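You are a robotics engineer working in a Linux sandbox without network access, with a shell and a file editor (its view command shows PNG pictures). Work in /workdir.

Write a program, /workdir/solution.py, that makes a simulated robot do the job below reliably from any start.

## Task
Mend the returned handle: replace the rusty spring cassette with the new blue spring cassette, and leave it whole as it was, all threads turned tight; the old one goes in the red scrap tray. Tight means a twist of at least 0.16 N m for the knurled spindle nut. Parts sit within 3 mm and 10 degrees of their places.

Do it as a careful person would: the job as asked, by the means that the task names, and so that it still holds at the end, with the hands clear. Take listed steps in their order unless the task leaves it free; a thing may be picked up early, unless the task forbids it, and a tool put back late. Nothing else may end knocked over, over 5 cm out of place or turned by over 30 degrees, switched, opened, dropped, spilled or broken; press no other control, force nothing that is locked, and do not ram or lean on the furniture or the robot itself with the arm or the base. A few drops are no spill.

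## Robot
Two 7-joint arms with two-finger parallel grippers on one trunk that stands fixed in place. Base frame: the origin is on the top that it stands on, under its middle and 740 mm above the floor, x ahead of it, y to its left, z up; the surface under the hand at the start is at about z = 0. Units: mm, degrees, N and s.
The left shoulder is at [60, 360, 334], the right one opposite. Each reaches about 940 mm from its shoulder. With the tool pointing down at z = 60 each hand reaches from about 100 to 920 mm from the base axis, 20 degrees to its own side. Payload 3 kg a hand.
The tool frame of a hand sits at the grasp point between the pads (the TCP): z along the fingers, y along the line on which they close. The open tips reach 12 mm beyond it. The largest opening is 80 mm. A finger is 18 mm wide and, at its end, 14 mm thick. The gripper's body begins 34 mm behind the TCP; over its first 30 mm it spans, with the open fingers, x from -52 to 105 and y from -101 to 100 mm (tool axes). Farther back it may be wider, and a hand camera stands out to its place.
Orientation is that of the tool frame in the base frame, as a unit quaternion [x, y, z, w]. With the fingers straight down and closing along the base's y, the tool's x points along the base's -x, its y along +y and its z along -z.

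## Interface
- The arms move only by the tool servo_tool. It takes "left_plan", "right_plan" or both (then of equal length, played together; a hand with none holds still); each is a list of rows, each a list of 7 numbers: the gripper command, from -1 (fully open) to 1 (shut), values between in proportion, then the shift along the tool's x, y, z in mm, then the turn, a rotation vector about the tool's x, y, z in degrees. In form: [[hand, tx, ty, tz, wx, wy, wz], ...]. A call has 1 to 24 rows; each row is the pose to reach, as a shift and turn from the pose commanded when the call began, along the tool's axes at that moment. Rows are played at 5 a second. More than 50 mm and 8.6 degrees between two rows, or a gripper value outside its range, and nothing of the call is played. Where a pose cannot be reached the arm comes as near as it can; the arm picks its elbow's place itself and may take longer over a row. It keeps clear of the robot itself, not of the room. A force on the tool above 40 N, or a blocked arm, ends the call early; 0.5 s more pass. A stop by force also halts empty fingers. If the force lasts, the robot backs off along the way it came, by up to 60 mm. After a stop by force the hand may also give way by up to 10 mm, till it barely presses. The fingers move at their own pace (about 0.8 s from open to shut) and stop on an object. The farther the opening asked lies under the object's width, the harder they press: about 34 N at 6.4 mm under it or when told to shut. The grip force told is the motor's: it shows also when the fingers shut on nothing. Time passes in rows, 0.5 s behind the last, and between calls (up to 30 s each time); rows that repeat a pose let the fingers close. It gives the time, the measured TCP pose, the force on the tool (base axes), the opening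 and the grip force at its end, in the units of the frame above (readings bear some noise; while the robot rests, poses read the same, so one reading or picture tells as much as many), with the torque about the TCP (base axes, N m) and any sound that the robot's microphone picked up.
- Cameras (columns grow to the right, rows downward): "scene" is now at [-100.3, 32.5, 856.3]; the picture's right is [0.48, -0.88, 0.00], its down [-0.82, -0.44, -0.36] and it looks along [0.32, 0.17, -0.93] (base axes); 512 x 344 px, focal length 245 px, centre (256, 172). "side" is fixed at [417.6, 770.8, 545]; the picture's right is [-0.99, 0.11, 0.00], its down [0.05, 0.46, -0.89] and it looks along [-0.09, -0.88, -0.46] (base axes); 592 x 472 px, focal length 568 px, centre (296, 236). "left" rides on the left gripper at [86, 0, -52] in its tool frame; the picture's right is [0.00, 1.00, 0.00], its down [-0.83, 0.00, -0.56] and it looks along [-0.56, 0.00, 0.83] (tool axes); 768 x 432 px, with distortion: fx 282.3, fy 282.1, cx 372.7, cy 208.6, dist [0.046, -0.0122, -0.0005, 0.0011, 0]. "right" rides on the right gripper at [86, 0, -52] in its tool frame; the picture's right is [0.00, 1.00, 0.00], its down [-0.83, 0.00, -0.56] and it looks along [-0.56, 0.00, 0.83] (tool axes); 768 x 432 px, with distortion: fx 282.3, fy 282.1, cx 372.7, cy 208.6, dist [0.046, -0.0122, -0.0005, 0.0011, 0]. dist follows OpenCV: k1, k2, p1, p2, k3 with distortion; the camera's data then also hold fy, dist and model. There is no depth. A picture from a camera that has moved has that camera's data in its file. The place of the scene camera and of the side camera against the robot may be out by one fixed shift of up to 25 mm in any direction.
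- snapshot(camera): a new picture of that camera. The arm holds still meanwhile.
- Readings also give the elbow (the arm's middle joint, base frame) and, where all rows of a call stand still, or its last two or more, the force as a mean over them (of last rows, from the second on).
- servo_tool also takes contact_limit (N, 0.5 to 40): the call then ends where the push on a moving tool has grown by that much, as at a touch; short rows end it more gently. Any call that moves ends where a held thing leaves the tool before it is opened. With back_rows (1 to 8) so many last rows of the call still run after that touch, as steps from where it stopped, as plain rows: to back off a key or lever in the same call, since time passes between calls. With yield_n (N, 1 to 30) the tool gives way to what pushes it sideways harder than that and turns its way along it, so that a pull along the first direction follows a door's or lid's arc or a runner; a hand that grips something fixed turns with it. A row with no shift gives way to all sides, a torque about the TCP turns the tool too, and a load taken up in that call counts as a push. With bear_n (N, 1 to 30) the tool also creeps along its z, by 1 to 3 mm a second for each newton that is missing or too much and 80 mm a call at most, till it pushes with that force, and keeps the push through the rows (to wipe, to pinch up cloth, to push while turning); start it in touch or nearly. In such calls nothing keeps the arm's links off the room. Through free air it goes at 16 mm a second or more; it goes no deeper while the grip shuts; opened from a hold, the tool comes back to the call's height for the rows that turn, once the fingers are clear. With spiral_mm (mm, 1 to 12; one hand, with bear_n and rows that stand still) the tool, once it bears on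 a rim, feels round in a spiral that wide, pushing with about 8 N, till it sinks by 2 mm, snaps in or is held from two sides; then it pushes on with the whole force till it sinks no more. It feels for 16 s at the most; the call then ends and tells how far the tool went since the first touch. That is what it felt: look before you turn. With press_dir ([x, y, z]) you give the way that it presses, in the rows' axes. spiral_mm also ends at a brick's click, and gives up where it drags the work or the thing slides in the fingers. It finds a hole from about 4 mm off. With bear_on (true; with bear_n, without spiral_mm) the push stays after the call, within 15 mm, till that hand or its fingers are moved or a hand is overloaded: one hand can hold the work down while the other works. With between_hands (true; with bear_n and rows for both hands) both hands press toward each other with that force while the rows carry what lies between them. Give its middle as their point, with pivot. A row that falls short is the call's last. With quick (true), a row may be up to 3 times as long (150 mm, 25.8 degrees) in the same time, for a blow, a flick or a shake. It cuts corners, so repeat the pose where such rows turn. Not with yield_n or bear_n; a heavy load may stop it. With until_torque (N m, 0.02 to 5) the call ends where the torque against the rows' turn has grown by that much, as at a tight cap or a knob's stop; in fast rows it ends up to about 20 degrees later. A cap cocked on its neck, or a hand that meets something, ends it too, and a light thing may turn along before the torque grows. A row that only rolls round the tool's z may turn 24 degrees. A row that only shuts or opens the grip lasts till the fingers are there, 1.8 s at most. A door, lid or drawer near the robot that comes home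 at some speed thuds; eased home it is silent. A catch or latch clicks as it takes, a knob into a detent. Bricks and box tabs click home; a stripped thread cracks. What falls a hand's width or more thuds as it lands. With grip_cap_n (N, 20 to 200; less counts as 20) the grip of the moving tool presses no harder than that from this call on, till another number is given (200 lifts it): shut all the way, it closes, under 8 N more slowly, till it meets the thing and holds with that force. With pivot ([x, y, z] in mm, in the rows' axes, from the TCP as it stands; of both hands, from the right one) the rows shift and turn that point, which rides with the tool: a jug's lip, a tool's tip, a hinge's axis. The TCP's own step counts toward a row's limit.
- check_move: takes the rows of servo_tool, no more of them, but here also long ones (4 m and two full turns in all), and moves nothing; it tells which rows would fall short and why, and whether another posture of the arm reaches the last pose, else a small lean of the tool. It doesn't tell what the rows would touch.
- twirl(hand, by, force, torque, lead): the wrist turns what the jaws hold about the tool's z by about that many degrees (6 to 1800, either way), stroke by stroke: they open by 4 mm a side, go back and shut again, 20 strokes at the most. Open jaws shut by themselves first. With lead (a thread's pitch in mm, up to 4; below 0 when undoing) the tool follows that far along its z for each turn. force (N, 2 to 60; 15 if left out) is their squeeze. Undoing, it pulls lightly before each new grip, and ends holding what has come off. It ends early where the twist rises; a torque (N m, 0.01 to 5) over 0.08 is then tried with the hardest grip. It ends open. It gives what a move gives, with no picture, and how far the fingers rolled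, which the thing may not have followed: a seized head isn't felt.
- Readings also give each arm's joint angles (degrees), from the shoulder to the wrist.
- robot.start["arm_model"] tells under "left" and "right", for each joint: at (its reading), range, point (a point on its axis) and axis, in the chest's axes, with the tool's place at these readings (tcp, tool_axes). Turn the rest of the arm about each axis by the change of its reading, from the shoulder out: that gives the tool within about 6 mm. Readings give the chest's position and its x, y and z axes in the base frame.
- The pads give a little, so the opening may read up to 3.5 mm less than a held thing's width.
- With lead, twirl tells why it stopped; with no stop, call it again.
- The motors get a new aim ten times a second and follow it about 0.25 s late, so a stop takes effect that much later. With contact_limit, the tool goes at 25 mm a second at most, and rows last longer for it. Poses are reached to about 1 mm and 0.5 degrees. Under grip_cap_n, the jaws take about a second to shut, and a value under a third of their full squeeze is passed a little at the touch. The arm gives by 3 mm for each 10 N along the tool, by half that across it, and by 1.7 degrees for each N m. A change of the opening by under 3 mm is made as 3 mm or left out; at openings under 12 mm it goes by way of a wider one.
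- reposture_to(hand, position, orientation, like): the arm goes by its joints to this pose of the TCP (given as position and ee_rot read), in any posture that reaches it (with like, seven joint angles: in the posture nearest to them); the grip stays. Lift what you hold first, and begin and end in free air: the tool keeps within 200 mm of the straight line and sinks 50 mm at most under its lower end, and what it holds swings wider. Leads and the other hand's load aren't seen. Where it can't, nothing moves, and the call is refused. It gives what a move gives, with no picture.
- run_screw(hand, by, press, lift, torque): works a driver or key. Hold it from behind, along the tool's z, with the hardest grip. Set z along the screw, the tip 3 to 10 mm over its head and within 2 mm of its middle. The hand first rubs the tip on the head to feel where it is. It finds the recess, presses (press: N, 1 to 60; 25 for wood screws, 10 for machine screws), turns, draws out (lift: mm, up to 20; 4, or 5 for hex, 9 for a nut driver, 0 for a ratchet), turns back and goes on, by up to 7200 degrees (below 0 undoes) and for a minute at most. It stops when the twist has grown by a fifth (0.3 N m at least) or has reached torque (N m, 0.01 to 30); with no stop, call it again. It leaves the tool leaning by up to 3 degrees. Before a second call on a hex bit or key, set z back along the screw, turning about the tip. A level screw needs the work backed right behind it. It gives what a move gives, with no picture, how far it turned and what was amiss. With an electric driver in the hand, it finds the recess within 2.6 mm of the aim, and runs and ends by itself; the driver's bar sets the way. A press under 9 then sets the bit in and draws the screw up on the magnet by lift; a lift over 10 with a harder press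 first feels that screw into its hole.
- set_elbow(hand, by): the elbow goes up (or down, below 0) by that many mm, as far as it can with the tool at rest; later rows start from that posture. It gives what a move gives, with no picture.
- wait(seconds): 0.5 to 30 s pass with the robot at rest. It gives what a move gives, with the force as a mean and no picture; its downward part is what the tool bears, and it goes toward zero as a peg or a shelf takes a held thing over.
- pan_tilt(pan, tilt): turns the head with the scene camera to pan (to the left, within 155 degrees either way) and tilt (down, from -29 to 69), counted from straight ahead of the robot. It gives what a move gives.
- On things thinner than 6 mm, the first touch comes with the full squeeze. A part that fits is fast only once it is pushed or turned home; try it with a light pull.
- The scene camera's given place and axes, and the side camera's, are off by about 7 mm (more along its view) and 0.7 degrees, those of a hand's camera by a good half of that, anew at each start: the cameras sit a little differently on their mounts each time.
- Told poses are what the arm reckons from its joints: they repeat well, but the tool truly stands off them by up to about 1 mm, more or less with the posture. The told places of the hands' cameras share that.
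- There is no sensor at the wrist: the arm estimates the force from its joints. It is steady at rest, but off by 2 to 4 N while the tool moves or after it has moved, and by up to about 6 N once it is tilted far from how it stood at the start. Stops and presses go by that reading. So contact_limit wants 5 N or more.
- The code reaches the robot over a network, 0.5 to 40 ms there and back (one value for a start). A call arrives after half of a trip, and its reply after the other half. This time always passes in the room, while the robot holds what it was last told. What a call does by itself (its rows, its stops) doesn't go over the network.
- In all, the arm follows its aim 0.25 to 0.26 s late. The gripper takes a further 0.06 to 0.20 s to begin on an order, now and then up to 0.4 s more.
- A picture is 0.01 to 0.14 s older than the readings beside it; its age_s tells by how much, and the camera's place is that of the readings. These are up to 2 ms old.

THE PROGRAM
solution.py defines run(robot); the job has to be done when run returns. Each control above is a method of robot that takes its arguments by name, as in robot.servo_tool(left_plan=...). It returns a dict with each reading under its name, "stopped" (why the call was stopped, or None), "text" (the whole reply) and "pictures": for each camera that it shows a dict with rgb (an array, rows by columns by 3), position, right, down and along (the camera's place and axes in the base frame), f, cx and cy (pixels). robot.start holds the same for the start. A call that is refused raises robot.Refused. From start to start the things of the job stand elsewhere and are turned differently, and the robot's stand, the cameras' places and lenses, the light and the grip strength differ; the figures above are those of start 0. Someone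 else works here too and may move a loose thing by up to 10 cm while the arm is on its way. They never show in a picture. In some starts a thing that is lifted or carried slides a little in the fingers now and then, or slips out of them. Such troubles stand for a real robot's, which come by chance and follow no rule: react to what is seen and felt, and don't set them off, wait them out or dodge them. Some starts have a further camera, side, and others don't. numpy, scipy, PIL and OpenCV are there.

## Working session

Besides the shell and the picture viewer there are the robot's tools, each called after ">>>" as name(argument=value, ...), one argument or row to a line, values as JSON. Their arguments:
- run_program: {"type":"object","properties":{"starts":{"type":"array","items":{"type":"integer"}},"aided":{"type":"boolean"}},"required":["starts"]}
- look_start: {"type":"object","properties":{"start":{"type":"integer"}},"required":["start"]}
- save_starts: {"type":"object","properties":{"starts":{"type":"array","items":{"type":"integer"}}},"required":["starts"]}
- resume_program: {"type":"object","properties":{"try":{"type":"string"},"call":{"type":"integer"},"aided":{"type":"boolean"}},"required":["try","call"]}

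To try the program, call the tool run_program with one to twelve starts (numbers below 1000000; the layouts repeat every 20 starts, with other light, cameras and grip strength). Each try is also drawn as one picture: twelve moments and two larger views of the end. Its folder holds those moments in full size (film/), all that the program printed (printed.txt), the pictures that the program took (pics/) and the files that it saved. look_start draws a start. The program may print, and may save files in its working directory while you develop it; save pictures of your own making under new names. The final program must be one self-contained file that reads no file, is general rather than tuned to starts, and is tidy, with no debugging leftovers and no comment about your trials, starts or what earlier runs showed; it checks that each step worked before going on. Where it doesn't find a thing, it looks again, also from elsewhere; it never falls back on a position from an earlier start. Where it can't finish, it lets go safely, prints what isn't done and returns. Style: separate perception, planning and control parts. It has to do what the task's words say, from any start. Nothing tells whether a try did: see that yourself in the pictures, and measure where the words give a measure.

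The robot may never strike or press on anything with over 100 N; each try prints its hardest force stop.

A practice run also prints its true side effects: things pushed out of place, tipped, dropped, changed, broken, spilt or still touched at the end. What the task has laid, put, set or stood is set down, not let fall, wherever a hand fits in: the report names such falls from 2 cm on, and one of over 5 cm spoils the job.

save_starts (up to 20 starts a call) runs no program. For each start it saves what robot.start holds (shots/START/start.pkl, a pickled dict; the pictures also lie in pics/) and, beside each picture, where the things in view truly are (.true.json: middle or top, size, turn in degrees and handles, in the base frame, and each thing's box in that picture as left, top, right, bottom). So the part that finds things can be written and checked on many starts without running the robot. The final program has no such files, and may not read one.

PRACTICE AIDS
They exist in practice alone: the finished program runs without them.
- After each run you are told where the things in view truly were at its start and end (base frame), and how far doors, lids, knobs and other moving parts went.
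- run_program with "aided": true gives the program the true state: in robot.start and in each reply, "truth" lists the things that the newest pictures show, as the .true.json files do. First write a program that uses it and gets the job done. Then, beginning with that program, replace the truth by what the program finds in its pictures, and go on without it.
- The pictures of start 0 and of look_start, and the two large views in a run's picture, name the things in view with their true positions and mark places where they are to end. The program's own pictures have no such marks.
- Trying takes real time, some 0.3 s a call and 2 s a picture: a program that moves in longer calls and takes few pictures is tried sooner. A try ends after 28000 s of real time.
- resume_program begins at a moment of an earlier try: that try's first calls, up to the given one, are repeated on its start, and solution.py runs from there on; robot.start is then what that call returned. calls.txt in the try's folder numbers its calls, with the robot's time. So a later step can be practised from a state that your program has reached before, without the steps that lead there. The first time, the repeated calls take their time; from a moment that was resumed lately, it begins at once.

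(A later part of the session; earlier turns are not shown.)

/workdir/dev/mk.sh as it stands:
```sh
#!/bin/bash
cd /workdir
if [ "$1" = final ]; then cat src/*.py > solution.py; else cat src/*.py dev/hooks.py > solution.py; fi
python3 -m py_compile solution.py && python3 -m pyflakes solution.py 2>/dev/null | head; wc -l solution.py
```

```bash
cd /workdir && sed -n 1,420p src/d_control.py
```

```text
# ======================================================================================
# Control
# ======================================================================================

GRIP_FORCE = 40.0
TIGHT = 0.25                                    # N m; the job asks for 0.16, and the arm's reading is rough
SEEN, SURE = 0.5, 0.7                           # shares of its outline by which a part counts as seen
SLIDE = 5.0                                     # how far a part may slide down in the fingers unnoticed
CARRY_HEIGHT = STUD_TOP + 15
STILL = np.eye(4)
SURVEY_SPOTS = ((290, -60, 0), (290, 170, 0), (290, -270, 0), (150, -130, 0), (150, 130, 0))


@dataclass
class Load:
    """A part in the hand, and the tool's pose in the part's frame."""
    part: Part
    grip: np.ndarray

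    @property
    def balls(self):
        balls = part_balls(self.part)
        return np.c_[carry(inverse(self.grip), balls[:, :3]), balls[:, 3]]


class Arm:
    """One arm with its gripper and camera. Its aim is the pose last commanded, its pose the one last read."""

    def __init__(self, robot, side):
        self.robot, self.side = robot, side
        self.mount_error, self.calibrated = np.zeros(6), False
        self.jaw_command, self.load, self.heard = -1.0, None, ""
        self.read(robot.start)
        self.aim = self.pose

    def read(self, reply):
        def reading(name):
            return np.array(reply[f"{self.side}_{name}"], float)

        self.pose = shift(*reading("position"))
        self.pose[:3, :3] = Rotation.from_quat(reading("ee_rot")).as_matrix()
        self.joints, self.opening = reading("joint angles"), float(reading("opening"))
        self.heard += "".join(line for line in reply["text"].splitlines() if line.startswith("heard"))

    def call(self, control, **arguments):
        """Use one of the robot's controls, and notice at once when the load is lost."""
        try:
            reply = getattr(self.robot, control)(**arguments)
        except self.robot.Refused as refusal:
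            raise Blocked(f"{control} was refused: {refusal}") from None
        self.read(reply)
        if self.load and not self.holds(self.load.part):
            self.load, self.aim = None, self.pose
            raise Mishap("it has slipped out of the fingers")
        return reply

    def look(self):
        return View(self.robot.snapshot(camera=self.side)["pictures"][self.side], self.mount_error)

    def play(self, steps, **options):
        """Play poses that are given from the aim, one row each. False if the call was stopped."""
        plan = np.array([[self.jaw_command, *step[:3, 3], *rotation_vector(step)] for step in steps])
        stopped = self.call("servo_tool", **{f"{self.side}_plan": plan.tolist()}, **options)["stopped"]
        self.aim = self.pose if stopped or "bear_n" in options else self.aim @ steps[-1]
        return not stopped

    def move(self, target, step=25.0, **options):
        """Go straight to the target, so many mm a row. False if the call was stopped."""
        while True:
            rest = inverse(self.aim) @ target
            way, spin = rest[:3, 3], rotation_vector(rest)
            count = int(max(np.linalg.norm(way) / step, np.linalg.norm(spin) / 8)) + 1
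            shares = np.arange(1, min(count, 24) + 1) / count
            if not self.play([shift(*way * share) @ turn(*spin * share) for share in shares], **options):
                return False
            if count <= 24:
                return True

    def is_at(self, target):
        miss = inverse(target) @ self.pose
        return np.linalg.norm(miss[:3, 3]) < 2 and np.linalg.norm(rotation_vector(miss)) < 2

    def reach(self, target, **options):
        """Go straight to the target through free air, and see to it that the tool is there."""
        for _ in range(3):
            unhindered = self.move(target, **options)
            if self.is_at(target):
                return
            if not unhindered:
                raise Blocked("the hand was stopped on its way")
            self.aim = self.pose
        raise Blocked("the hand fell short of its place")

    def swing(self, pose, posture):
        """Go by the joints to the pose, in about that posture."""
        stopped = self.call("reposture_to", hand=self.side, position=pose[:3, 3].tolist(), like=posture.tolist(),
                            orientation=Rotation.from_matrix(pose[:3, :3]).as_quat().tolist())["stopped"]
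        self.aim = pose if self.is_at(pose) else self.pose
        if stopped:
            raise Mishap(f"the arm was {stopped}")

    def open(self, opening):
        self.jaw_command, self.load = 1 - 2 * min(opening, WIDEST) / WIDEST, None
        self.play([STILL])

    def shut(self):
        self.jaw_command = 1.0
        self.play([STILL] * 3, grip_cap_n=GRIP_FORCE)

    def holds(self, part):
        return 2 * part.radius - 4.5 < self.opening < part.radius + part.reach + 2.5

    def twirl(self, by, force):
        """Turn what is between the jaws along its thread. Returns how far, and whether it stopped early."""
        self.load = None
        reply = self.call("twirl", hand=self.side, by=by, force=force, lead=float(np.sign(by)) * THREAD_PITCH)
        self.aim = self.pose
        return abs(reply["fingers rolled"]), bool(reply["stopped"])


class Job:
    """The steps of the repair. One arm works at a time, while the other is parked."""

    def __init__(self, robot):
        chest = shift(*robot.start["chest position"])
        chest[:3, :3] = np.transpose(robot.start["chest axes"])
        self.arms = {side: Arm(robot, side) for side in OTHER}
        self.room = Room({side: Chain(robot.start["arm_model"][side], chest) for side in OTHER})
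        self.planner = Planner(self.room)
        self.arm = self.arms["right"]
        self.fitter = self.stance = None
        self.survey_spots = list(SURVEY_SPOTS)

    def steps(self):
        plan = self.planner
        return [("find the handle, the tray and the new cassette", self.survey),
                ("take off the dust cup", lambda: self.bring(CUP, plan.bench)),
                ("take off the nut", lambda: self.bring(NUT, plan.plate)),
                ("take off the stop cam", lambda: self.bring(CAM, plan.plate)),
                ("put the rusty cassette in the scrap tray", lambda: self.bring(OLD, plan.tray)),
                ("fit the blue cassette", lambda: self.bring(NEW, plan.spindle)),
                ("fit the stop cam", lambda: self.bring(CAM, plan.spindle)),
                ("fit the nut and turn it tight", lambda: self.bring(NUT, plan.spindle)),
                ("press on the dust cup", lambda: self.bring(CUP, plan.spindle))]

    # ---- getting about ----

    def follow(self, postures, end=None):
        """Go through the postures, by the joints or else with the tool along the same way; end is the last pose."""
        arm, chain, hops = self.arm, self.room.chains[self.arm.side], []
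        for start, goal in zip([arm.joints] + postures, postures):
            hops += list(np.linspace(start, goal, int(np.abs(goal - start)[:6].max() / 45) + 2)[1:])
        poses = chain.forward(np.array(hops))[0]
        if end is not None:
            poses[-1] = end
        for pose, posture in zip(poses, hops):
            try:
                arm.swing(pose, posture)
            except Blocked:
                for stop in [*chain.forward(np.linspace(arm.joints, posture, 5)[1:-1])[0], pose]:
                    arm.reach(stop)

    def travel(self, posture, pose=None):
        arm = self.arm
        self.stance = arm.side, posture
        way = self.planner.route(arm.side, arm.joints, posture, arm.opening, arm.load and arm.load.balls)
        if way is None:
            raise Blocked("there is no free way for the arm")
        self.follow(way, pose)

    def use(self, side):
        """Make ready to work with one arm: the other is parked, and this one's camera is calibrated."""
        other, parking = self.arms[OTHER[side]], self.room.parking[OTHER[side]]
        if other is self.arm:
            self.travel(parking)
        elif np.abs(other.joints - parking).max() > 20:
            self.arm = other
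            self.follow([parking])
        self.arm = self.arms[side]
        if not self.arm.calibrated:
            self.calibrate()

    def back_off(self):
        """Take the open hand away from whatever it is next to."""
        arm = self.arm
        if arm.pose[2, 3] < 70 + PLATE_TOP * self.room.over_handle(arm.pose):
            arm.reach(arm.aim @ shift(0, 0, -HOVER))

    def views_of(self, spot, *sights):
        """Pictures of the spot, one for each distance and lean that the arm can get to."""
        for distance, lean in sights:
            for posture in self.planner.sights(self.arm.side, spot, distance, lean, self.arm.joints)[:2]:
                with contextlib.suppress(Blocked):
                    self.travel(posture)
                    yield self.arm.look()
                    break

    def overviews(self):
        """Pictures of the bench from above, each from another place."""
        for _ in SURVEY_SPOTS:
            self.survey_spots.append(self.survey_spots.pop(0))
            yield from self.views_of(self.survey_spots[-1], (430, STRAIGHT_DOWN))

    # ---- finding things ----

    def survey(self):
        room = self.room
        for side in ("left", "right"):
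            self.arm = self.arms[side]
            self.follow([room.chains[side].drawn_in(self.arm.joints)] + [room.parking[side]] * (side == "left"))
        views, handle = [], None
        for view in self.overviews():
            views.append(view)
            handle = find_handle(view) if handle is None else handle
            room.tray = find_tray(view) if room.tray is None else room.tray
            if handle is not None and room.tray is not None:
                break
        else:
            raise Trouble("the handle or the scrap tray is not to be seen")
        slanted = list(self.views_of(handle[:3, 3] + [230, 0, 0], (500, 10)))
        room.handle, room.leaflet = handle, find_leaflet(views[-1:] + slanted, handle)
        room.parts = {part: raised(handle, part.seat) @ turn(0, 0, part.lug_way) for part in (OLD, CAM, NUT, CUP)}
        self.search(NEW, views)
        self.fitter = self.planner.fitter()
        self.use(self.fitter)

    def calibrate(self):
        """Learn how the camera sits on the hand, and where exactly the handle is."""
        arm, room, views = self.arm, self.room, []
        for posture in self.planner.calibration_postures(arm.side, arm.joints):
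            with contextlib.suppress(Blocked):
                self.travel(posture)
                views.append(arm.look())
        arm.calibrated = True
        mount_error, handle, share = calibrate(views, room.handle) if len(views) >= 3 else (None, None, 0)
        if share > 0.4:
            arm.mount_error = mount_error
            if arm.side == self.fitter:
                room.set_handle(handle)
        elif arm.side == self.fitter:
            raise Trouble("the handle is not seen well enough to work on it")

    def search(self, part, views, on_spindle=False):
        """Look for a part all over the bench: in the given pictures first, then from one place after the other."""
        room, best, best_share = self.room, None, SEEN
        room.parts.pop(part, None)
        for view in itertools.chain(views, self.overviews()):
            tries = [find_part(view, part, shift(250, 0, level), 520, lambda places: room.ground(part, places) == level)
                     for level in (0, TRAY_FLOOR, HOLDER_FOOT, PLATE_TOP)]
            for pose, share in tries + ([find_on_spindle(view, part, room.handle)] if on_spindle else []):
                if share > best_share:
                    best, best_share = pose, share
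            if best_share > SURE:
                break
        if best is None:
            raise Trouble(f"the {part.name} is not to be seen")
        room.parts[part] = best

    def locate(self, part, view):
        """Find a part in a close view. Returns by how many mm and degrees it lay off."""
        room, expected = self.room, self.room.parts[part]
        if part in room.stacked():
            pose, share = find_on_spindle(view, part, room.handle)
        else:
            pose, share = find_part(view, part, expected, 12)
            if share < SEEN:
                pose, share = find_part(view, part, expected, 120, lambda places: room.ground(part, places) == places[:, 2])
        if share < SEEN - 0.1 * (part is CUP):
            raise Mishap("it is not seen where it should be")
        room.parts[part] = pose
        return np.linalg.norm((pose - expected)[:3, 3]), abs(wrap(heading(pose) - heading(expected)))

    def check_tray(self, view):
        """See that the tray stands where it stood; if not, find it again."""
        room, last = self.room, self.room.tray
        for view in itertools.chain([view], self.overviews()):
            tray = find_tray(view, last)
            if tray is not None:
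                room.tray = tray
                break
        else:
            raise Trouble("the scrap tray is not to be seen")
        if apart(tray, last) > 12 or abs(wrap(2 * (heading(tray) - heading(last)))) > 20:
            raise Mishap("the tray has been moved")

    # ---- moving parts ----

    def bring(self, part, goal_of):
        """Carry a part to its goal, by way of the bench where one grip or one arm won't do."""
        upset = False
        for _ in range(14):
            try:
                if upset:
                    self.recover(part)
                upset, goal = False, goal_of(part)
                leg = self.approach(part, goal)
                self.take(part, leg)
                self.put(leg.goal)
                if leg.goal is goal:
                    return
            except Mishap as mishap:
                print(f"The {part.name}: {mishap}. Trying again.")
                upset = True
                if isinstance(mishap, Blocked):
                    self.planner.shun(*self.stance)
        raise Trouble(f"too many mishaps with the {part.name}")

    def approach(self, part, goal):
        """Bring a hand over the part, wherever it has got to. Returns the plan for the carry."""
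        leg = None
        for _ in range(6):
            if leg is None:
                self.room.make_way(self.room.parts[part][:3, 3])
                leg = self.planner.next_leg(part, goal, self.fitter)
            if leg is None:
                raise Trouble(f"no arm can carry the {part.name} to its place")
            self.use(leg.side)
            tool = leg.tool(self.room.parts[part])
            costs, postures = self.planner.stances(leg.side, tool[None], leg.opening, part)
            if np.isinf(costs[0]):
                leg = None
                continue
            hover, self.stance = tool @ shift(0, 0, -HOVER), (leg.side, postures[0])
            if np.abs(postures[0] - self.arm.joints).max() < 15 and apart(hover, self.arm.pose) < 60:
                self.arm.reach(hover)
            else:
                self.travel(postures[0], hover)
            distance, angle = self.locate(part, self.arm.look())
            if distance < 2 and angle < 3:
                return leg
            if distance > 12 or angle > 15:
                leg = None
        raise Mishap("it does not stay in its place")

    def take(self, part, leg):
        arm, room = self.arm, self.room
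        pose, stacked = room.parts[part], part in room.stacked()
        tool = leg.tool(pose)
        arm.open(leg.opening)
        arm.reach(tool @ shift(0, 0, -40))
        arm.reach(tool, step=5, contact_limit=10)
        arm.shut()
        if not arm.holds(part):
            raise Mishap("the jaws did not close on it")
        if stacked and part is NUT:
            pose = self.unscrew(pose)
        grip = inverse(pose) @ arm.pose
        arm.load = Load(part, grip @ shift(0, inverse(grip)[1, 3], 0))
        del room.parts[part]
        if stacked and part is CUP:
            arm.move(raised(arm.aim, 16), step=1.5)
        self.lift()

    def lift(self):
        """Raise the hand till what it holds is clear of the stud, or well off the bench."""
        arm = self.arm
        underside = (arm.pose @ inverse(arm.load.grip))[2, 3]
        if underside > PLATE_TOP - 5:
            arm.reach(raised(arm.aim, max(0, CARRY_HEIGHT - underside)), step=6)
        elif underside < 30:
            arm.reach(arm.aim @ shift(0, 0, -45))

    def put(self, goal):
        """Carry the load to the goal, put it there, and see that it is there."""
        arm, room, part, grip = self.arm, self.room, self.arm.load.part, self.arm.load.grip
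        _, place, posture = self.planner.best_place(arm.side, part, grip, goal, arm.joints)
        if place is None:
            raise Mishap("with this grip the arm does not reach its place")
        tool = place @ grip
        above = raised(tool, min(45, CARRY_HEIGHT - place[2, 3]))
        self.travel(room.chains[arm.side].solve(above[None], posture[None])[0][0], above)
        if goal.kind == "tray":
            self.check_tray(arm.look())
            self.travel(room.chains[arm.side].solve(above[None], posture[None])[0][0], above)
        if goal.kind != "spindle":
            self.set_down(tool)
        else:
            {NUT: self.screw_on, CUP: self.press_on}.get(part, self.slip_on)(tool)
        room.parts[part] = place
        arm.open(part.opening)
        arm.reach(arm.aim @ shift(0, 0, -HOVER))
        view = arm.look()
        distance, angle = self.locate(part, view)
        if goal.kind == "tray":
            self.check_tray(view)
        if goal.kind == "spindle" and (distance > 3 or angle > 8) or goal.kind == "tray" and distance > 20:
            raise Mishap("it does not lie as it should")

    def set_down(self, tool):
        """Lower the load till it touches."""
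        arm = self.arm
        for _ in range(3):
            arm.move(raised(tool, -2.5), step=3, contact_limit=6)
            if arm.pose[2, 3] < tool[2, 3] + 2:
                return
        if arm.pose[2, 3] > tool[2, 3] + SLIDE + 3:
            raise Blocked("something is in the way")

    def recover(self, part):
        """Get to where the part lies at a known place and the hand is empty."""
        arm, room = self.arm, self.room
        if arm.load:
            self.lift()
            self.put(self.planner.bench(part))
            return
        last = room.parts.pop(part, arm.pose)
        arm.open(max(arm.opening, part.opening))
        self.back_off()
        views = self.views_of(last[:3, 3] * [1, 1, room.over_handle(last) * 0.7], (280, STRAIGHT_DOWN), (290, 10))
        self.search(part, views, on_spindle=apart(last, room.handle) < 40)

    def withdraw(self):
        """Leave nothing in the hand, and the hand clear of the work."""
        arm = self.arm
        with contextlib.suppress(Trouble):
            if arm.load:
                self.recover(arm.load.part)
        with contextlib.suppress(Trouble):
```

```bash
cd /workdir && sed -n 412,520p src/d_control.py; cat dev/hooks.py; cat dev/lg.sh dev/sum.sh dev/t4all.sh dev/t4.py dev/t11.py
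```

```text
        self.search(part, views, on_spindle=apart(last, room.handle) < 40)

    def withdraw(self):
        """Leave nothing in the hand, and the hand clear of the work."""
        arm = self.arm
        with contextlib.suppress(Trouble):
            if arm.load:
                self.recover(arm.load.part)
        with contextlib.suppress(Trouble):
            if arm.load:
                arm.move(raised(arm.aim, -arm.aim[2, 3]), step=3, contact_limit=6)
        with contextlib.suppress(Trouble):
            arm.open(max(arm.opening, arm.load.part.opening if arm.load else 0))
            self.back_off()
            self.travel(self.room.parking[arm.side])

    # ---- work on the spindle ----

    def unscrew(self, pose):
        """Undo the gripped nut till it is free. Returns its pose then."""
        arm = self.arm
        height, middles = arm.pose[2, 3] - pose[2, 3], []
        for _ in range(6):
            arm.twirl(-800, GRIP_FORCE)
            middles.append(arm.pose[:2, 3])
            if arm.holds(NUT):
                arm.shut()
                if len(middles) > 2:
                    self.room.set_handle(frame((*np.mean(middles, axis=0), 0), heading(self.room.handle)))
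                return raised(self.room.handle, arm.pose[2, 3] - height)
        raise Mishap("it does not come off its thread")

    def slip_on(self, tool):
        """Lower a keyed part over the stud and the square, feeling for the way where it catches."""
        def seated():
            return arm.pose[2, 3] < tool[2, 3] + SLIDE

        arm = self.arm
        wiggle = [turn(0, 0, 5 * np.sin(phase)) for phase in np.linspace(0, 2 * np.pi, 17)[1:]]
        for attempt in range(4):
            if attempt > 1:
                arm.play(wiggle, bear_n=6, yield_n=3)
            arm.move(raised(arm.aim, tool[2, 3] - 2 - arm.aim[2, 3]), step=2, contact_limit=7)
            if not seated():
                arm.play([STILL] * 2, bear_n=8, spiral_mm=3 + attempt)
            if seated():
                arm.play([STILL] * 3, bear_n=8)
                return
        raise Mishap("it does not go down on the spindle")

    def screw_on(self, tool):
        """Set the nut on the stud, run it down its thread and turn it tight."""
        arm, whole = self.arm, 360 * THREAD_TURNS
        start = raised(tool, THREAD_TURNS * THREAD_PITCH)
        arm.move(raised(start, -2), step=1.5, contact_limit=6)
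        if arm.pose[2, 3] > start[2, 3] + 1.2:
            arm.play([STILL] * 2, bear_n=6, spiral_mm=4)
        self.room.parts[NUT] = raised(self.room.handle, NUT.rests[1])
        rolled, stopped = 0.0, False
        for _ in range(8):
            angle, stopped = arm.twirl(720, 15)
            rolled += angle
            if stopped and rolled > whole - 200 or rolled > whole + 720:
                break
        if not stopped or rolled < whole - 200:
            raise Mishap("it does not run down its thread")
        self.tighten(tool)

    def tighten(self, tool):
        """Turn the nut with the hardest grip till the twist has been reached in two strokes running."""
        arm, reached = self.arm, 0
        start = tool_pose(tool[:3, 3], heading(tool) + 180) @ turn(0, 0, -30)
        for _ in range(10):
            arm.open(NUT.opening - 10)
            arm.reach(start)
            arm.shut()
            if not arm.holds(NUT):
                break
            free = arm.play([turn(0, 0, angle) for angle in range(8, 49, 8)], until_torque=TIGHT)
            reached = 0 if free else reached + 1
            if reached == 2:
                arm.play([turn(0, 0, angle) for angle in (8, 16, 24)])
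                return
        raise Mishap("it does not turn tight")

    def press_on(self, tool):
        """Press the cup down till it is heard to snap home."""
        arm = self.arm
        arm.heard = ""
        arm.move(raised(tool, -1), step=2, contact_limit=8)
        if arm.pose[2, 3] > tool[2, 3] + SLIDE:
            arm.play([STILL] * 2, bear_n=8, spiral_mm=5)
        arm.play([STILL] * 10, bear_n=30)
        if "snap" not in arm.heard:
            arm.move(raised(arm.aim, -15), step=1)
        if "snap" not in arm.heard:
            raise Mishap("it does not snap home")


def run(robot):
    job = Job(robot)
    steps = job.steps()
    try:
        while steps:
            steps[0][1]()
            print("Done:", steps.pop(0)[0])
    except Trouble as trouble:
        print(f"Stopped: {trouble}. Not done: {'; '.join(name for name, _ in steps)}.")
    job.withdraw()


# ---- dev hooks ----
import time as _time
np.set_printoptions(suppress=True, linewidth=220, precision=2)
_S = dict(n=0, truth={}, t=0)
def _xyz(p): return '(%.1f %.1f %.1f y%.1f t%.1f)' % (*p[:3, 3], heading(p), tilt(p))
def _extra(rep):
    skip = ('time_s', 'left_', 'right_', 'chest', 'head pan', 'right joints', 'left joints')
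    s = ' | '.join(l for l in rep['text'].split('\n') if not l.startswith(skip))
    for a, b in (('the force on the tool changed by as much as was asked', 'TOUCH'), ("; the commanded pose now lies on the row's line, as far along as the tool got", ''),
                 ('; the commanded pose is now the measured one', ''), ('stopped in row ', 'row'), (' (left hand):', ''), (' (right hand):', ''),
                 ('it sank and bears again, or is held from two sides', 'SANK'), (' tool went since the first touch', '')):
        s = s.replace(a, b)
    return s[:200]
class _Spy:
    def __init__(self, robot): self.r = robot; self.start = robot.start; self.Refused = robot.Refused
    def __getattr__(self, control):
        def f(**a):
            side = a.get('hand') or a.get('camera') or ('left' if 'left_plan' in a else 'right')
            try: rep = getattr(self.r, control)(**a)
            except self.Refused as e:
                print('   REFUSED', control, side, np.round(a.get('position', 0)), np.round(a.get('like', 0)), e); raise
            _S['n'] += 1
            if control == 'snapshot':
                _S['truth'] = {t['name']: t for t in rep.get('truth', [])}
                print('   #%d look' % _S['n'], side, {n[:4]: (t['centre'], t['yaw'], t['tilt']) for n, t in _S['truth'].items() if n.split()[-1] in ('cassette', 'cam', 'nut', 'cup') and abs(t['tilt']) > 2} or '')
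                return rep
            pose = shift(*rep[side + '_position']); pose[:3, :3] = Rotation.from_quat(rep[side + '_ee_rot']).as_matrix(); q = np.array(rep[side + '_joint angles'])
            opts = ' '.join('%s=%g' % (k[:6], v) for k, v in a.items() if k not in ('left_plan', 'right_plan', 'hand', 'position', 'orientation', 'like'))
            rows = a.get(side + '_plan')
            print('   #%d %.0fs %s %s %s %s%s f%s op%.1f/%.0f %s' % (_S['n'], rep['time_s'], side[0], control[:5] + (str(len(rows)) if rows else ''), opts, _xyz(pose @ turn(0, 180, 0)),
                  ' q' + str(np.round(q).astype(int).tolist()).replace(' ', '') if control != 'servo_tool' else '', str(np.round(rep[side + '_wrist_force']).astype(int).tolist()).replace(' ', ''), rep[side + '_opening'], rep[side + '_finger_force'], _extra(rep)),
                  ('dq %.0f' % np.abs(q - a['like']).max()) if 'like' in a else '')
            return rep
        return f
def _true(part):
    for n, t in _S['truth'].items():
        if part.name in n: return 'TRUE %s y%s t%s' % (t['centre'], t['yaw'], t['tilt'])
    return ''
_fp = find_part
def find_part(view, part, near, span, *a, **k):
    pose, share = _fp(view, part, near, span, *a, **k)
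    if share > .3 or span < 500: print('  find', part.name[:9], span, _xyz(pose), 'share %.2f' % share, _true(part))
    return pose, share
_fs = find_on_spindle
def find_on_spindle(view, part, handle):
    pose, share = _fs(view, part, handle)
    print('  spindle', part.name[:9], _xyz(pose), 'dz %.1f' % (pose[2, 3] - part.seat), 'share %.2f' % share, _true(part)); return pose, share
_cal = calibrate
def calibrate(views, handle):
    r = _cal(views, handle); print('  calibrate', len(views), r[0], _xyz(handle), '->', _xyz(r[1]), 'share %.2f' % r[2]); return r
for _n in ('find_handle', 'find_tray', 'find_leaflet'):
    def _w(f, n):
        def g(*a):
            r = f(*a); print('  ' + n, None if r is None else _xyz(r)); return r
        return g
    globals()[_n] = _w(globals()[_n], _n)
_nl = Planner.next_leg
def _next(self, part, goal, fitter):
    t = _time.process_time(); leg = _nl(self, part, goal, fitter)
    print('  leg', part.name[:9], leg and (leg.side, _xyz(leg.tool(self.room.parts[part]) @ turn(0, 180, 0)), 'aside %.0f' % leg.aside, 'direct' if leg.goal is goal else 'relay', 'cost %.1f' % leg.cost), '%.1fs' % (_time.process_time() - t)); return leg
Planner.next_leg = _next
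_run = run
def run(robot):
    try: _run(_Spy(robot))
    finally: print('.' * 1500)
#!/bin/bash
# lg.sh RUN FROM_PATTERN N [width] [before]
cd /workdir; grep -v "^\.\.\.\." runs/$1/printed.txt | grep -B${5:-0} -A${3:-30} -m1 -- "$2" | cut -c1-${4:-170}
#!/bin/bash
# sum.sh RUNPREFIX
cd /workdir; for d in $(ls -d runs/$1_* | sort -V); do echo "== $d done $(grep -c ^Done $d/printed.txt) calls $(wc -l < $d/calls.txt) relays $(grep -c "'relay'" $d/printed.txt)"; awk '/#[0-9]+ /{match($0,/#[0-9]+/); n=substr($0,RSTART,RLENGTH)} /Trying again|Stopped|REFUSED|Traceback|Error|look (left|right) \{/{print "   " n, $0}' $d/printed.txt | sed 's/ Trying again.//; s/ spring cassette//' | cut -c1-170 | head -${2:-12}; done
#!/bin/bash
cd /workdir; OMP_NUM_THREADS=1 python3 dev/t4.py $1 > /tmp/t4_a.txt 2>&1 & OMP_NUM_THREADS=1 python3 dev/t4.py $2 > /tmp/t4_b.txt 2>&1; wait
cat /tmp/t4_a.txt /tmp/t4_b.txt | grep -v "dust .* [012]\.[0-9] " | cut -c1-190
exec(open('/workdir/dev/tp.py').read())
def truth(k):
    T={}
    for f in glob.glob('shots/%d/pics/*.true.json'%k):
        for t in json.load(open(f))['things']: T[t['name']]=t
    return T
def room_of(k):
    st = pickle.load(open('shots/%d/start.pkl'%k,'rb')); room=Room(chains_of(st)); T=truth(k)
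    c=T['dust cup']['centre']; room.handle=frame((c[0],c[1],0)); room.tray=frame((*(T['red scrap tray'].get('top') or T['red scrap tray']['centre'])[:2],0))
    L=T['handle leaflet']; room.leaflet=frame((*L['centre'][:2],0),L['yaw']+90)@shift(-96.5,0,0)
    B=T['blue spring cassette']; room.parts[NEW]=frame((*B['centre'][:2],0),B['yaw'])@shift(-2.5,0,0)
    for p in (OLD,CAM,NUT,CUP): room.parts[p]=raised(room.handle,p.seat)@turn(0,0,p.lug_way)
    return st,room
def desc(T): return '(%.0f,%.0f,%.0f y%.0f l%.0f)'%(*T[:3,3],wrap(heading(T)+180),tilt(T))
if __name__=='__main__':
  for k in map(int,sys.argv[1:]):
    st,room=room_of(k); P=Planner(room); t=time.time(); fit=P.fitter(); print('==',k,fit,xyz(room.handle),'leaf',xyz(room.leaflet), 'new',xyz(room.parts[NEW]))
    for part,goal in [(CUP,P.bench),(NUT,P.plate),(CAM,P.plate),(OLD,P.tray),(NEW,P.spindle),(CAM,P.spindle),(NUT,P.spindle),(CUP,P.spindle)]:
        g=goal(part)
        for n in range(3):
            t=time.time(); room.make_way(room.parts[part][:3,3]); leg=P.next_leg(part,g,fit)
            if leg is None: print('   NONE',part.name); break
            src=leg.tool(room.parts[part]); c,q=P.stances(leg.side,src[None],leg.opening,part)
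            c2,place,q2=P.best_place(leg.side,part,leg.grip,leg.goal,q[0]); room.parts.pop(part)
            way=P.route(leg.side,q[0],q2,part.opening); room.parts[part]=place
            if part in (NEW,OLD,CUP) or leg.cost>1 or way is None: print('   %-5s %-5s %.1f'%(part.name[:5],leg.side,leg.cost),desc(src),round(leg.aside),'->',desc(place@leg.grip),q[0].round(),q2.round(),'hops',way and len(way),'%.1fs'%(time.time()-t))
            if leg.goal is g: break
exec(open('/workdir/dev/t4.py').read().split("if __name__")[0])
def valid(room, p):
    q=np.array([[p[0],p[1],0.]]); F=room.furniture()
    S=[F[0]]+F[9:]+[box(room.tray,-57,57,-77,77,0,27)]
    for ch in room.chains.values():
        foot=shift(*ch.shoulder[:2],0); S+=[drum(foot,80,0,90),box(foot,-155,0,-95,95,0,100)]
    return gaps(S,q[:,None]+[0,0,6],27)[0]>0 and np.hypot(*p)>100
def pickable(room,P,part):
    best=np.inf
    for way,lean in itertools.product((0,-1,1),LEANS):
        grips,costs=P.grips(part,lean,True,np.arange(0,360,5) if way else EVERY_WAY)
        opening=WIDEST if way else part.opening
        asides=way*(opening/2-3.5-np.maximum(part.radius,(part.reach+1)*(-way*grips[:,0,1])))
        tools=room.parts[part]@grips@np.array([shift(0,a,0) for a in asides])
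        for side in OTHER:
            best=min(best,P.stances(side,tools,opening,part)[0].min())
            if best<np.inf: return True
    return False
if __name__=='__main__':
  for k in map(int,sys.argv[1:]):
    st,room=room_of(k); P=Planner(room); c=room.parts[NEW][:2,3].copy(); rng=np.random.default_rng(k); bad=[]; n=0
    room.make_way(room.parts[NEW][:3,3]); base=pickable(room,P,NEW)
    while n<40:
        a=rng.uniform(0,2*np.pi); p=c+rng.uniform(40,100)*np.array([np.cos(a),np.sin(a)])
        if not valid(room,p): continue
        n+=1; room.parts[NEW]=frame((*p,0),rng.uniform(0,360)); room.make_way(room.parts[NEW][:3,3])
        if not pickable(room,P,NEW): bad.append(p.round().astype(int).tolist())
    print(k,base,'jig',room.handle[:2,3],'leaf',xyz(room.leaflet).round(),len(bad),str(bad[:9]).replace(' ',''),flush=True)
```

```bash
cd /workdir && cat src/b_perception.py
```

```text
# ======================================================================================
# Perception
# ======================================================================================

class View:
    """One picture of a hand camera: colour channels, and where points of the room lie in it."""

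    def __init__(self, picture, mount_error):
        rgb = picture["rgb"].astype(np.float32)
        middle = rgb[: rgb.shape[0] * 2 // 3].reshape(-1, 3)[::5]
        plain = middle[middle.sum(1) > np.percentile(middle.sum(1), 45)]
        cast = np.median(plain / (plain.mean(1, keepdims=True) + 1), axis=0)
        rgb = cv2.GaussianBlur(rgb / (cast * np.median(plain.mean(1)) + 1), (0, 0), 0.6)
        r, g, b = np.moveaxis(rgb, 2, 0)
        self.rgb = rgb
        self.channels = np.stack([np.sqrt((r + g + b) / 3), b - r, (r + g) / 2 - b, 1.5 * (r - g)], axis=-1)
        axes = np.array([picture["right"], picture["down"], picture["along"]], float).T
        self.told = np.eye(4)
        self.told[:3, :3] = Rotation.from_matrix(axes).as_matrix()
        self.told[:3, 3] = picture["position"]
        self.lens = picture["f"], picture.get("fy", picture["f"]), picture["cx"], picture["cy"]
        self.distortion = np.array(picture.get("dist", np.zeros(5)), float)
        self.correct(mount_error)

    def correct(self, mount_error):
        self.pose = self.told @ shift(*mount_error[:3]) @ turn(*mount_error[3:])
        self.place = self.pose[:3, 3]

    def project(self, points):
        local = (points - self.place) @ self.pose[:3, :3]
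        depth = np.maximum(local[..., 2], 1.0)
        x, y = np.clip(local[..., 0] / depth, -1.6, 1.6), np.clip(local[..., 1] / depth, -1.2, 1.2)
        k1, k2, p1, p2, k3 = self.distortion
        r2 = x * x + y * y
        stretch = 1 + r2 * (k1 + r2 * (k2 + r2 * k3))
        fx, fy, cx, cy = self.lens
        return np.stack([cx + fx * (x * stretch + 2 * p1 * x * y + p2 * (r2 + 2 * x * x)),
                         cy + fy * (y * stretch + 2 * p2 * x * y + p1 * (r2 + 2 * y * y))], axis=-1)

    def inside(self, pixels):
        rows, columns = self.channels.shape[:2]
        u, v = pixels[..., 0], pixels[..., 1]
        return (u >= 1) & (u < columns - 2) & (v >= 1) & (v < rows - 2)

    def sample(self, pixels, channel):
        """Interpolated values of the given channels; outside the picture those of its border."""
        rows, columns = self.channels.shape[:2]
        u, v = np.clip(pixels[..., 0], 0, columns - 1.001), np.clip(pixels[..., 1], 0, rows - 1.001)
        i, j = v.astype(int), u.astype(int)
        a, b, c = v - i, u - j, self.channels
        return ((c[i, j, channel] * (1 - b) + c[i, j + 1, channel] * b) * (1 - a)
                + (c[i + 1, j, channel] * (1 - b) + c[i + 1, j + 1, channel] * b) * a)

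    def pixel_size(self, points):
        return np.linalg.norm(points - self.place, axis=-1) / self.lens[0]

    def seen_edges(self, outline, pose, offsets=0.0):
        """Places and normals of an outline's edges; a wall that faces the camera ends at its foot."""
        normals = outline[:, 3:5] @ pose[:3, :2].T
        points = carry(pose, outline[:, :3]) + offsets
        facing = ((self.place - points) * normals).sum(-1) > 0
        return points - (facing * outline[:, 5])[..., None] * pose[:3, 2], normals


def contrast_scores(view, outline, pose, offsets, width=1.2):
    """How well the outline fits the picture (up to 1) with its pose moved by each of the offsets."""
    channel, sign = outline[:, 6].astype(int), outline[:, 7]
    scores = []
    for chunk in np.array_split(offsets, len(offsets) // 1500 + 1):
        points, normals = view.seen_edges(outline, pose, chunk[:, None])
        across = normals * np.maximum(width, view.pixel_size(points))[..., None]
        inner, outer = view.project(points - across), view.project(points + across)
        step = view.sample(inner, channel) - view.sample(outer, channel)
        step = np.where(sign == 0, 0.6 * np.abs(step), step * sign)
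        scores.append((np.tanh(step / 0.15) * view.inside(outer)).mean(1))
    return np.concatenate(scores)


def best_turn(view, outline, pose, yaws, offsets, width=1.2):
    """The best of the pose's variants, turned by the yaws and moved by the offsets, with its score."""
    table = np.array([contrast_scores(view, outline, pose @ turn(0, 0, yaw), offsets, width) for yaw in yaws])
    i, j = np.unravel_index(table.argmax(), table.shape)
    return shift(*offsets[j]) @ pose @ turn(0, 0, yaws[i]), table[i, j]


def find_edges(view, outline, pose, reach):
    """For each edge point: the pixel of the strongest fitting edge across it, its normal, its strength."""
    points, normals = view.seen_edges(outline, pose)
    pixels = view.project(points)
    along = view.project(points + 0.5 * np.cross(pose[:3, 2], normals)) - pixels
    across = np.c_[-along[:, 1], along[:, 0]] / (np.linalg.norm(along, axis=1, keepdims=True) + 1e-9)
    across *= np.sign(((view.project(points + 0.5 * normals) - pixels) * across).sum(1))[:, None]
    steps = np.arange(-reach - 3, reach + 3.01, 0.25)
    profile = view.sample(pixels[:, None] + steps[:, None] * across[:, None], outline[:, 6:7].astype(int))
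    fall = -gaussian_filter1d(profile, 2.5, axis=1, order=1, mode="nearest") * 12
    fall = np.where(outline[:, 7:8] == 0, np.abs(fall), fall * outline[:, 7:8])
    peak = (fall > np.roll(fall, 1, 1)) & (fall >= np.roll(fall, -1, 1)) & (np.abs(steps) <= reach)
    best = np.argmax(fall * peak * (1 - 0.4 * (steps / reach) ** 2), axis=1).clip(1, len(steps) - 2)
    before, strength, after = (fall[np.arange(len(best)), best + k] for k in (-1, 0, 1))
    place = steps[best] + 0.125 * (before - after) / np.minimum(before - 2 * strength + after, -1e-9)
    found = peak[np.arange(len(best)), best] & view.inside(pixels)
    return pixels + np.where(found, place, 0)[:, None] * across, across, np.where(found, strength, 0)


def fit_edges(views, outline, pose_of, spread, reaches=(3, 2, 1.5), faint=0.04):
    """Fit parameters, each expected within its spread of zero, so that the outline lies on the edges.

    Returns the parameters and the share of the outline that then lies on an edge.
    """
    spread = np.array(spread, float)
    values = np.zeros(len(spread))

    def misses(values):
        pose = pose_of(values)
        return np.concatenate([((view.project(view.seen_edges(outline, pose)[0]) - pixels) * across).sum(1)
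                               for view, (pixels, across, _) in zip(views, edges)])

    for reach in reaches:
        pose = pose_of(values)
        edges = [find_edges(view, outline, pose, reach) for view in views]
        strength = np.concatenate([edge[2] for edge in edges])
        weight = np.clip(strength / (3 * faint), 0, 1) * (strength > faint)
        scale = reach / 4

        def residuals(values):
            miss = misses(values)
            return np.r_[weight * np.sign(miss) * np.sqrt(np.log1p((miss / scale) ** 2)), values / spread]

        values = least_squares(residuals, values, x_scale=spread, max_nfev=25).x
    return values, float(np.mean((np.abs(misses(values)) < 1.0) & (strength > faint)))


def fit_level(views, outline, pose, **options):
    """Refine the place and yaw of a thing whose height is known."""
    def pose_of(v):
        return shift(v[0], v[1], 0) @ pose @ turn(0, 0, v[2])

    values, share = fit_edges(views, outline, pose_of, (5, 5, 10), **options)
    return pose_of(values), share


def peaks(offsets, scores, count, spacing):
    """The best few offsets that lie apart from one another."""
    scores, chosen = scores.copy(), []
    while len(chosen) < count and np.isfinite(scores.max()):
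        chosen.append(offsets[scores.argmax()])
        scores[np.linalg.norm(offsets - chosen[-1], axis=1) < spacing] = -np.inf
    return chosen


def find_part(view, part, near, span, allowed=None):
    """The part's pose, standing at the height of the pose near and within span of it, and the fit's share."""
    step = float(np.clip(view.pixel_size(near[:3, 3]) * 1.5, 1.2, 2.2))
    offsets = grid(span, span, step)
    offsets = offsets[view.inside(view.project(near[:3, 3] + offsets + [0, 0, part.height]))]
    if allowed is not None and len(offsets):
        offsets = offsets[allowed(near[:3, 3] + offsets)]
    if not len(offsets):
        return near, 0.0
    scores = contrast_scores(view, part.rings[::2], near, offsets)
    yaws = np.arange(0, 360, 6.0) if part.keyed else [0.0]
    tries = [best_turn(view, part.outline, shift(*offset) @ near, yaws, grid(step, step, step / 2))
             for offset in peaks(offsets, scores, 3, part.radius / 2)]
    pose, share = fit_level([view], part.outline, max(tries, key=lambda found: found[1])[0])
    return (pose if part.keyed else frame(pose[:3, 3], heading(near))), share


def find_on_spindle(view, part, handle):
    """The part's pose on the spindle, at its seat or caught higher up, and the fit's share."""
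    def at(height):
        yaws = np.arange(0, 360, 5.0) if part.keyed else [0.0]
        pose, _ = best_turn(view, part.outline, raised(handle, height), yaws, grid(1, 1, 1))
        values, share = fit_edges([view], part.outline, lambda v: shift(*v[:3]) @ pose @ turn(0, 0, v[3]),
                                  (0.4, 0.4, 0.4, 10))
        return frame(raised(handle, height)[:3, 3], heading(pose) + values[3] * part.keyed), share

    return max(map(at, part.rests), key=lambda found: found[1] + 0.1 * (found[0][2, 3] == part.seat))


def colour_blobs(view, channel, least, height, area_range):
    """Level patches of a colour at a height, of about the given area, as poses with y along their length."""
    colour = view.channels[..., channel] / (view.rgb.mean(-1) + 0.15)
    mask = cv2.morphologyEx((colour > least).astype(np.uint8), cv2.MORPH_CLOSE, np.ones((3, 3), np.uint8))
    fx, fy, cx, cy = view.lens
    matrix = np.array([[fx, 0, cx], [0, fy, cy], [0, 0, 1.0]])
    found = []
    for contour in cv2.findContours(mask, cv2.RETR_EXTERNAL, cv2.CHAIN_APPROX_SIMPLE)[0]:
        flat = cv2.undistortPoints(contour.astype(np.float64), matrix, view.distortion)[:, 0]
        rays = np.c_[flat, np.ones(len(flat))] @ view.pose[:3, :3].T
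        if len(rays) < 4 or rays[:, 2].max() > -0.2:
            continue
        points = view.place + rays * ((height - view.place[2]) / rays[:, 2:])
        (x, y), (width, length), angle = cv2.minAreaRect(points[:, :2].astype(np.float32))
        if area_range[0] < width * length < area_range[1]:
            found.append(frame((x, y, 0), wrap(2 * (angle + (90 if width > length else 0))) / 2))
    return found


def find_handle(view):
    """The handle in its holder, found by its yellow label; None if it isn't seen."""
    tries = [best_turn(view, HOLDER, label @ turn(0, 0, way + yaw) @ shift(0, -60, 0), [0.0], grid(4, 4, 2), 3.0)
             for label in colour_blobs(view, YELLOW, 0.45, PLATE_TOP, (550, 1400))
             for way in (0, 180) for yaw in np.arange(-8, 9, 2.0)]
    if not tries:
        return None
    pose, score = max(tries, key=lambda found: found[1])
    return fit_level([view], HOLDER, pose)[0] if score > 0.5 else None


def find_tray(view, last=None):
    """The red tray, where it was last or elsewhere; None if it isn't seen."""
    guesses = colour_blobs(view, RED, 0.6, 20, (13000, 26000)) + ([] if last is None else [last])
    tries = [fit_level([view], TRAY, tray, reaches=(10, 5, 2.5)) for tray in guesses]
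    pose, share = max(tries, key=lambda found: found[1], default=(None, 0))
    return pose if share > 0.4 else None


def find_leaflet(views, handle):
    """The leaflet that stands behind the handle, found by its print; None if it isn't seen."""
    patches = [(np.c_[np.zeros(14), np.tile(np.linspace(left, right, 7), 2), np.repeat([bottom + 2, top - 2], 7)],
                np.full(14, shade)) for left, right, bottom, top, shade in LEAFLET_PRINT]
    spots = carry(LEAFLET_SLOPE, np.vstack([patch[0] for patch in patches]))
    shades = np.concatenate([patch[1] for patch in patches])

    def scores(pose, offsets):
        total = 0.0
        for view in views:
            pixels = view.project(carry(pose, spots) + offsets[:, None])
            seen = view.inside(pixels)
            light = np.minimum(view.sample(pixels, LIGHT), 1.1)
            count = seen.sum(1, keepdims=True) + 1e-6
            light = (light - (light * seen).sum(1, keepdims=True) / count) * seen
            total = total + (light * shades).sum(1) / np.sqrt(((light ** 2).sum(1) + 0.3) * len(shades))
        return total / len(views)

    pose, score = handle @ shift(200, 0, 0), 0.0
    for offsets, yaws in ((grid(144, 240, 12), np.arange(-32, 33, 4)), (grid(12, 12, 3), np.arange(-4, 5))):
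        table = np.array([scores(pose @ turn(0, 0, yaw), offsets) for yaw in yaws])
        i, j = np.unravel_index(table.argmax(), table.shape)
        pose, score = shift(*offsets[j]) @ pose @ turn(0, 0, yaws[i]), table[i, j]
    return pose if score > 0.35 else None


def calibrate(views, handle):
    """From close views of the handle from several sides: the camera's mount error and the handle's pose."""
    label = np.array([[0, 60, PLATE_TOP]])
    seen = [view.project(carry(best_turn(view, PLATE, handle, [0.0], grid(14, 14, 1))[0], label)) for view in views]
    spread = np.array([4, 4, 4, 0.4, 0.4, 0.4, 10, 10, 2])

    def pose_of(values):
        for view in views:
            view.correct(values[:6])
        return shift(*values[6:8], 0) @ handle @ turn(0, 0, values[8])

    def label_misses(values):
        middle = carry(pose_of(values), label)
        return np.r_[np.ravel([view.project(middle) - pixel for view, pixel in zip(views, seen)]) / 2, values / spread]

    rough = least_squares(label_misses, np.zeros(9)).x
    values, share = fit_edges(views, PLATE, lambda values: pose_of(rough + values), spread, reaches=(6, 3, 2, 1.5))
    return (rough + values)[:6], pose_of(rough + values), share
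```

```bash
cd /workdir && dev/mk.sh && time dev/t4all.sh "0 2 5" "15 17 14"
```

```text
1499 solution.py
== 0 left [200. -70.   0.   0.] leaf [387.63 -54.05   0.     3.  ] new [  21.08 -158.61    0.     40.  ]
   rusty left  4.5 (200,-72,97 y-90 l10) 0 -> (302,120,17 y0 l10) [ 74.   5.  -1. 136.  -4.  48. -14.] [ 39.   2.   4. 160.  15.  26.  29.] hops 2 6.4s
   rusty right 0.0 (300,120,16 y0 l0) 0 -> (190,210,20 y0 l0) [ 63.  22.  -0. 130.  -0.  28.  63.] [ 77.  27.  -0. 120.  -0.  33.  77.] hops 1 5.5s
   blue  left  20.9 (38,-165,17 y-105 l10) 18 -> (299,-239,17 y125 l10) [ 60.  30.  33. 121. -25.  47.   6.] [  71.   32.   -2.  116.   -3.   23. -163.] hops 2 4.7s
   blue  left  1.6 (300,-240,16 y120 l0) 0 -> (200,-70,96 y120 l0) [  68.   36.    0.  105.   -0.   39. -172.] [  72.   -0.   -0.  146.   -0.   34. -168.] hops 1 0.1s
== 2 left [250. -20.   0.   0.] leaf [344.97 -86.24   0.   -10.  ] new [ 181.93 -260.6     0.    -34.  ]
   rusty left  7.6 (250,-24,99 y-90 l30) 0 -> (258,260,23 y0 l30) [ 71.  16.  -2. 123. -10.  71. -15.] [ 74.  -0. -56. 162.  12.  47.   8.] hops 2 6.7s
   blue  left  12.2 (177,-244,16 y-164 l0) -17 -> (220,-240,16 y80 l0) [ 79.  32.   0. 113.  -0.  36. -85.] [  46.   37.   31.  110.  -28.   40. -187.] hops 3 4.6s
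   blue  left  0.2 (220,-240,16 y-135 l0) 0 -> (250,-20,96 y-75 l0) [ 75.  32.   0. 111.  -0.  36. -60.] [ 63.  -4.   0. 151.   0.  33. -12.] hops 1 0.1s
== 5 right [250.  80.   0.   0.] leaf [363.5 124.    0.    0. ] new [ 194.4  -249.31    0.   -164.  ]
   rusty right 1.8 (250,78,97 y90 l10) 0 -> (242,360,21 y-180 l10) [ 62.  -0.   4. 150.  11.  22. -34.] [ 51.  60.  34.  69. -22.  61. -98.] hops 4 1.0s
   blue  left  10.2 (194,-249,16 y-164 l0) 0 -> (340,-160,16 y-180 l0) [ 78.  33.   0. 111.   0.  37. -86.] [  62.   28.    0.  118.    0.   33. -118.] hops 1 4.1s
   blue  right 3.9 (340,-160,16 y0 l0) 0 -> (250,80,96 y90 l0) [ 36.   0.   0. 166.   0.  14.  36.] [ 67.   4.   0. 141.   0.  35. -23.] hops 2 0.1s
== 15 right [250.  30.   0.   0.] leaf [362.27 -14.59   0.   -11.  ] new [  34.59 -110.35    0.    -15.  ]
   rusty right 0.8 (250,30,96 y90 l0) 0 -> (240,310,20 y150 l0) [ 64.  -3.  -0. 150.  -0.  33. -26.] [ 50.  47.  30.  91. -29.  50. -59.] hops 1 0.4s
   blue  left  14.1 (37,-113,18 y135 l20) 0 -> (378,243,18 y-60 l20) [  83.   22.    4.  128.   16.   47. -151.] [  31.   -0.   -6.  165.   96.   11. -129.] hops 2 5.5s
   blue  right 0.1 (380,240,16 y-15 l0) 0 -> (250,30,96 y105 l0) [62. 41. -0. 96. -0. 43. 77.] [ 64.  -3.  -0. 150.  -0.  33. -41.] hops 1 0.1s
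== 17 left [250. -20.   0.   0.] leaf [402.5 -11.    0.    0. ] new [114.91  25.5    0.    88.  ]
   rusty left  7.6 (250,-24,99 y-90 l30) 0 -> (258,260,23 y0 l30) [ 71.  16.  -2. 123. -10.  71. -15.] [ 74.  -0. -56. 162.  12.  47.   8.] hops 2 6.9s
   blue  left  13.7 (122,42,18 y-12 l20) 18 -> (262,-278,18 y50 l20) [ 65.   2.   6. 159.  32.  33.  30.] [ 57.  36.  13. 109.  22.  28.  97.] hops 3 4.0s
   blue  left  0.1 (260,-280,16 y150 l0) 0 -> (250,-20,96 y-90 l0) [  73.   39.   -0.   99.    0.   42. -137.] [ 63.  -4.  -0. 151.  -0.  33. -27.] hops 1 0.1s
== 14 right [250.  30.   0.   0.] leaf [456.63 -41.95   0.    -3.  ] new [ 252.07 -179.6     0.   -146.  ]
   rusty right 0.8 (250,30,96 y90 l0) 0 -> (240,310,20 y150 l0) [ 64.  -3.  -0. 150.  -0.  33. -26.] [ 50.  47.  30.  91. -29.  50. -59.] hops 1 0.4s
   blue  left  7.2 (250,-182,18 y-131 l20) 0 -> (377,199,18 y-165 l20) [ 81.  33.  -5. 109. -17.  52. -42.] [ 19.   1.   4. 163. -91.  12. -53.] hops 3 4.4s
   blue  right 0.0 (380,200,16 y0 l0) 0 -> (250,30,96 y90 l0) [ 60.  36.  -0. 105.  -0.  39.  60.] [ 64.  -3.  -0. 150.  -0.  33. -26.] hops 1 0.1s
real	0m37.703s
user	1m3.141s
sys	0m0.489s
```

>>> run_program(
  starts=[2],
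  aided=true,
)

```text
start 2: the program ran to its end; ended at 1097 s after 210 calls; force stops 0; side effects: none; picture: runs/023_start2/film.png
truly, at the start (base frame, mm): blue spring cassette middle [184.0, -262.0, 7.0], turned -34.0 degrees; dust cup middle [250.0, -20.0, 100.0], turned -90.0 degrees; red scrap tray top [240.0, 260.0, 4.0], turned -90.0 degrees; returns carton middle [570.0, 410.0, 65.0], turned -88.0 degrees; foam block middle [820.0, 340.0, 130.0]; handle leaflet middle [440.0, -103.0, 133.0], turned -100.0 degrees; test bin middle [570.0, -500.0, 38.0], turned -93.0 degrees; red scrap tray middle [240.0, 260.0, 13.0], turned -90.0 degrees
truly, at the end (base frame, mm): blue spring cassette middle [250.0, -22.0, 87.0], turned -90.0 degrees; stop cam middle [250.0, -16.0, 98.0], turned -90.0 degrees; knurled spindle nut middle [250.0, -20.0, 108.0], turned -152.0 degrees; dust cup middle [141.0, -78.0, 20.0], turned -90.0 degrees; rusty spring cassette middle [259.0, 256.0, 11.0], turned 1.0 degrees; red scrap tray top [240.0, 260.0, 4.0], turned -90.0 degrees; handle leaflet middle [440.0, -103.0, 133.0], turned -100.0 degrees; red scrap tray middle [240.0, 260.0, 13.0], turned -90.0 degrees
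nt 7 at its end (1 is at the shoulder); short by 0.0 mm and 3.0 degrees) 
   #205 1076s l servo1  (251.6 -19.4 116.8 y36.4 t0.1) f[3,-1,1] op45.9/0  
   #206 1077s l servo4  (251.0 -19.5 191.6 y36.4 t0.1) f[1,1,-1] op45.9/0  
   #207 1078s l servo3  (250.6 -19.6 191.6 y35.3 t0.1) f[1,0,1] op45.9/0 left hand out of reach, approached as far as the arm can: row 1 (row 1: joint 2, 7 at its end (1 is at the shoulder); short by 1.0 mm and 5.0 degrees) 
   #208 1078s l servo3  (249.6 -19.9 191.3 y35.3 t0.3) f[2,0,1] op45.9/0 left hand out of reach, approached as far as the arm can: row 1 (row 1: joint 2, 7 at its end (1 is at the shoulder); short by 1.0 mm and 6.0 degrees) 
The spindle nut: the hand fell short of its place. Trying again.
   #209 1079s l servo1  (249.7 -19.9 191.4 y35.3 t0.1) f[2,0,1] op45.9/0  
Stopped: the spindle nut is not to be seen. Not done: fit the nut and turn it tight; press on the dust cup.
   #210 1097s l servo1  (249.7 -19.9 191.4 y35.3 t0.1) f[2,0,1] op45.9/0  
.........................................................................................................................................................................................................................................................................................................................................................................................................................................................................................................................................................................................................................................................................................................................................................................................................................................................................................................................................................................................................................................................................................................................................................................................................................................................................................................................................................................................................................................................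...................................................................................................
```

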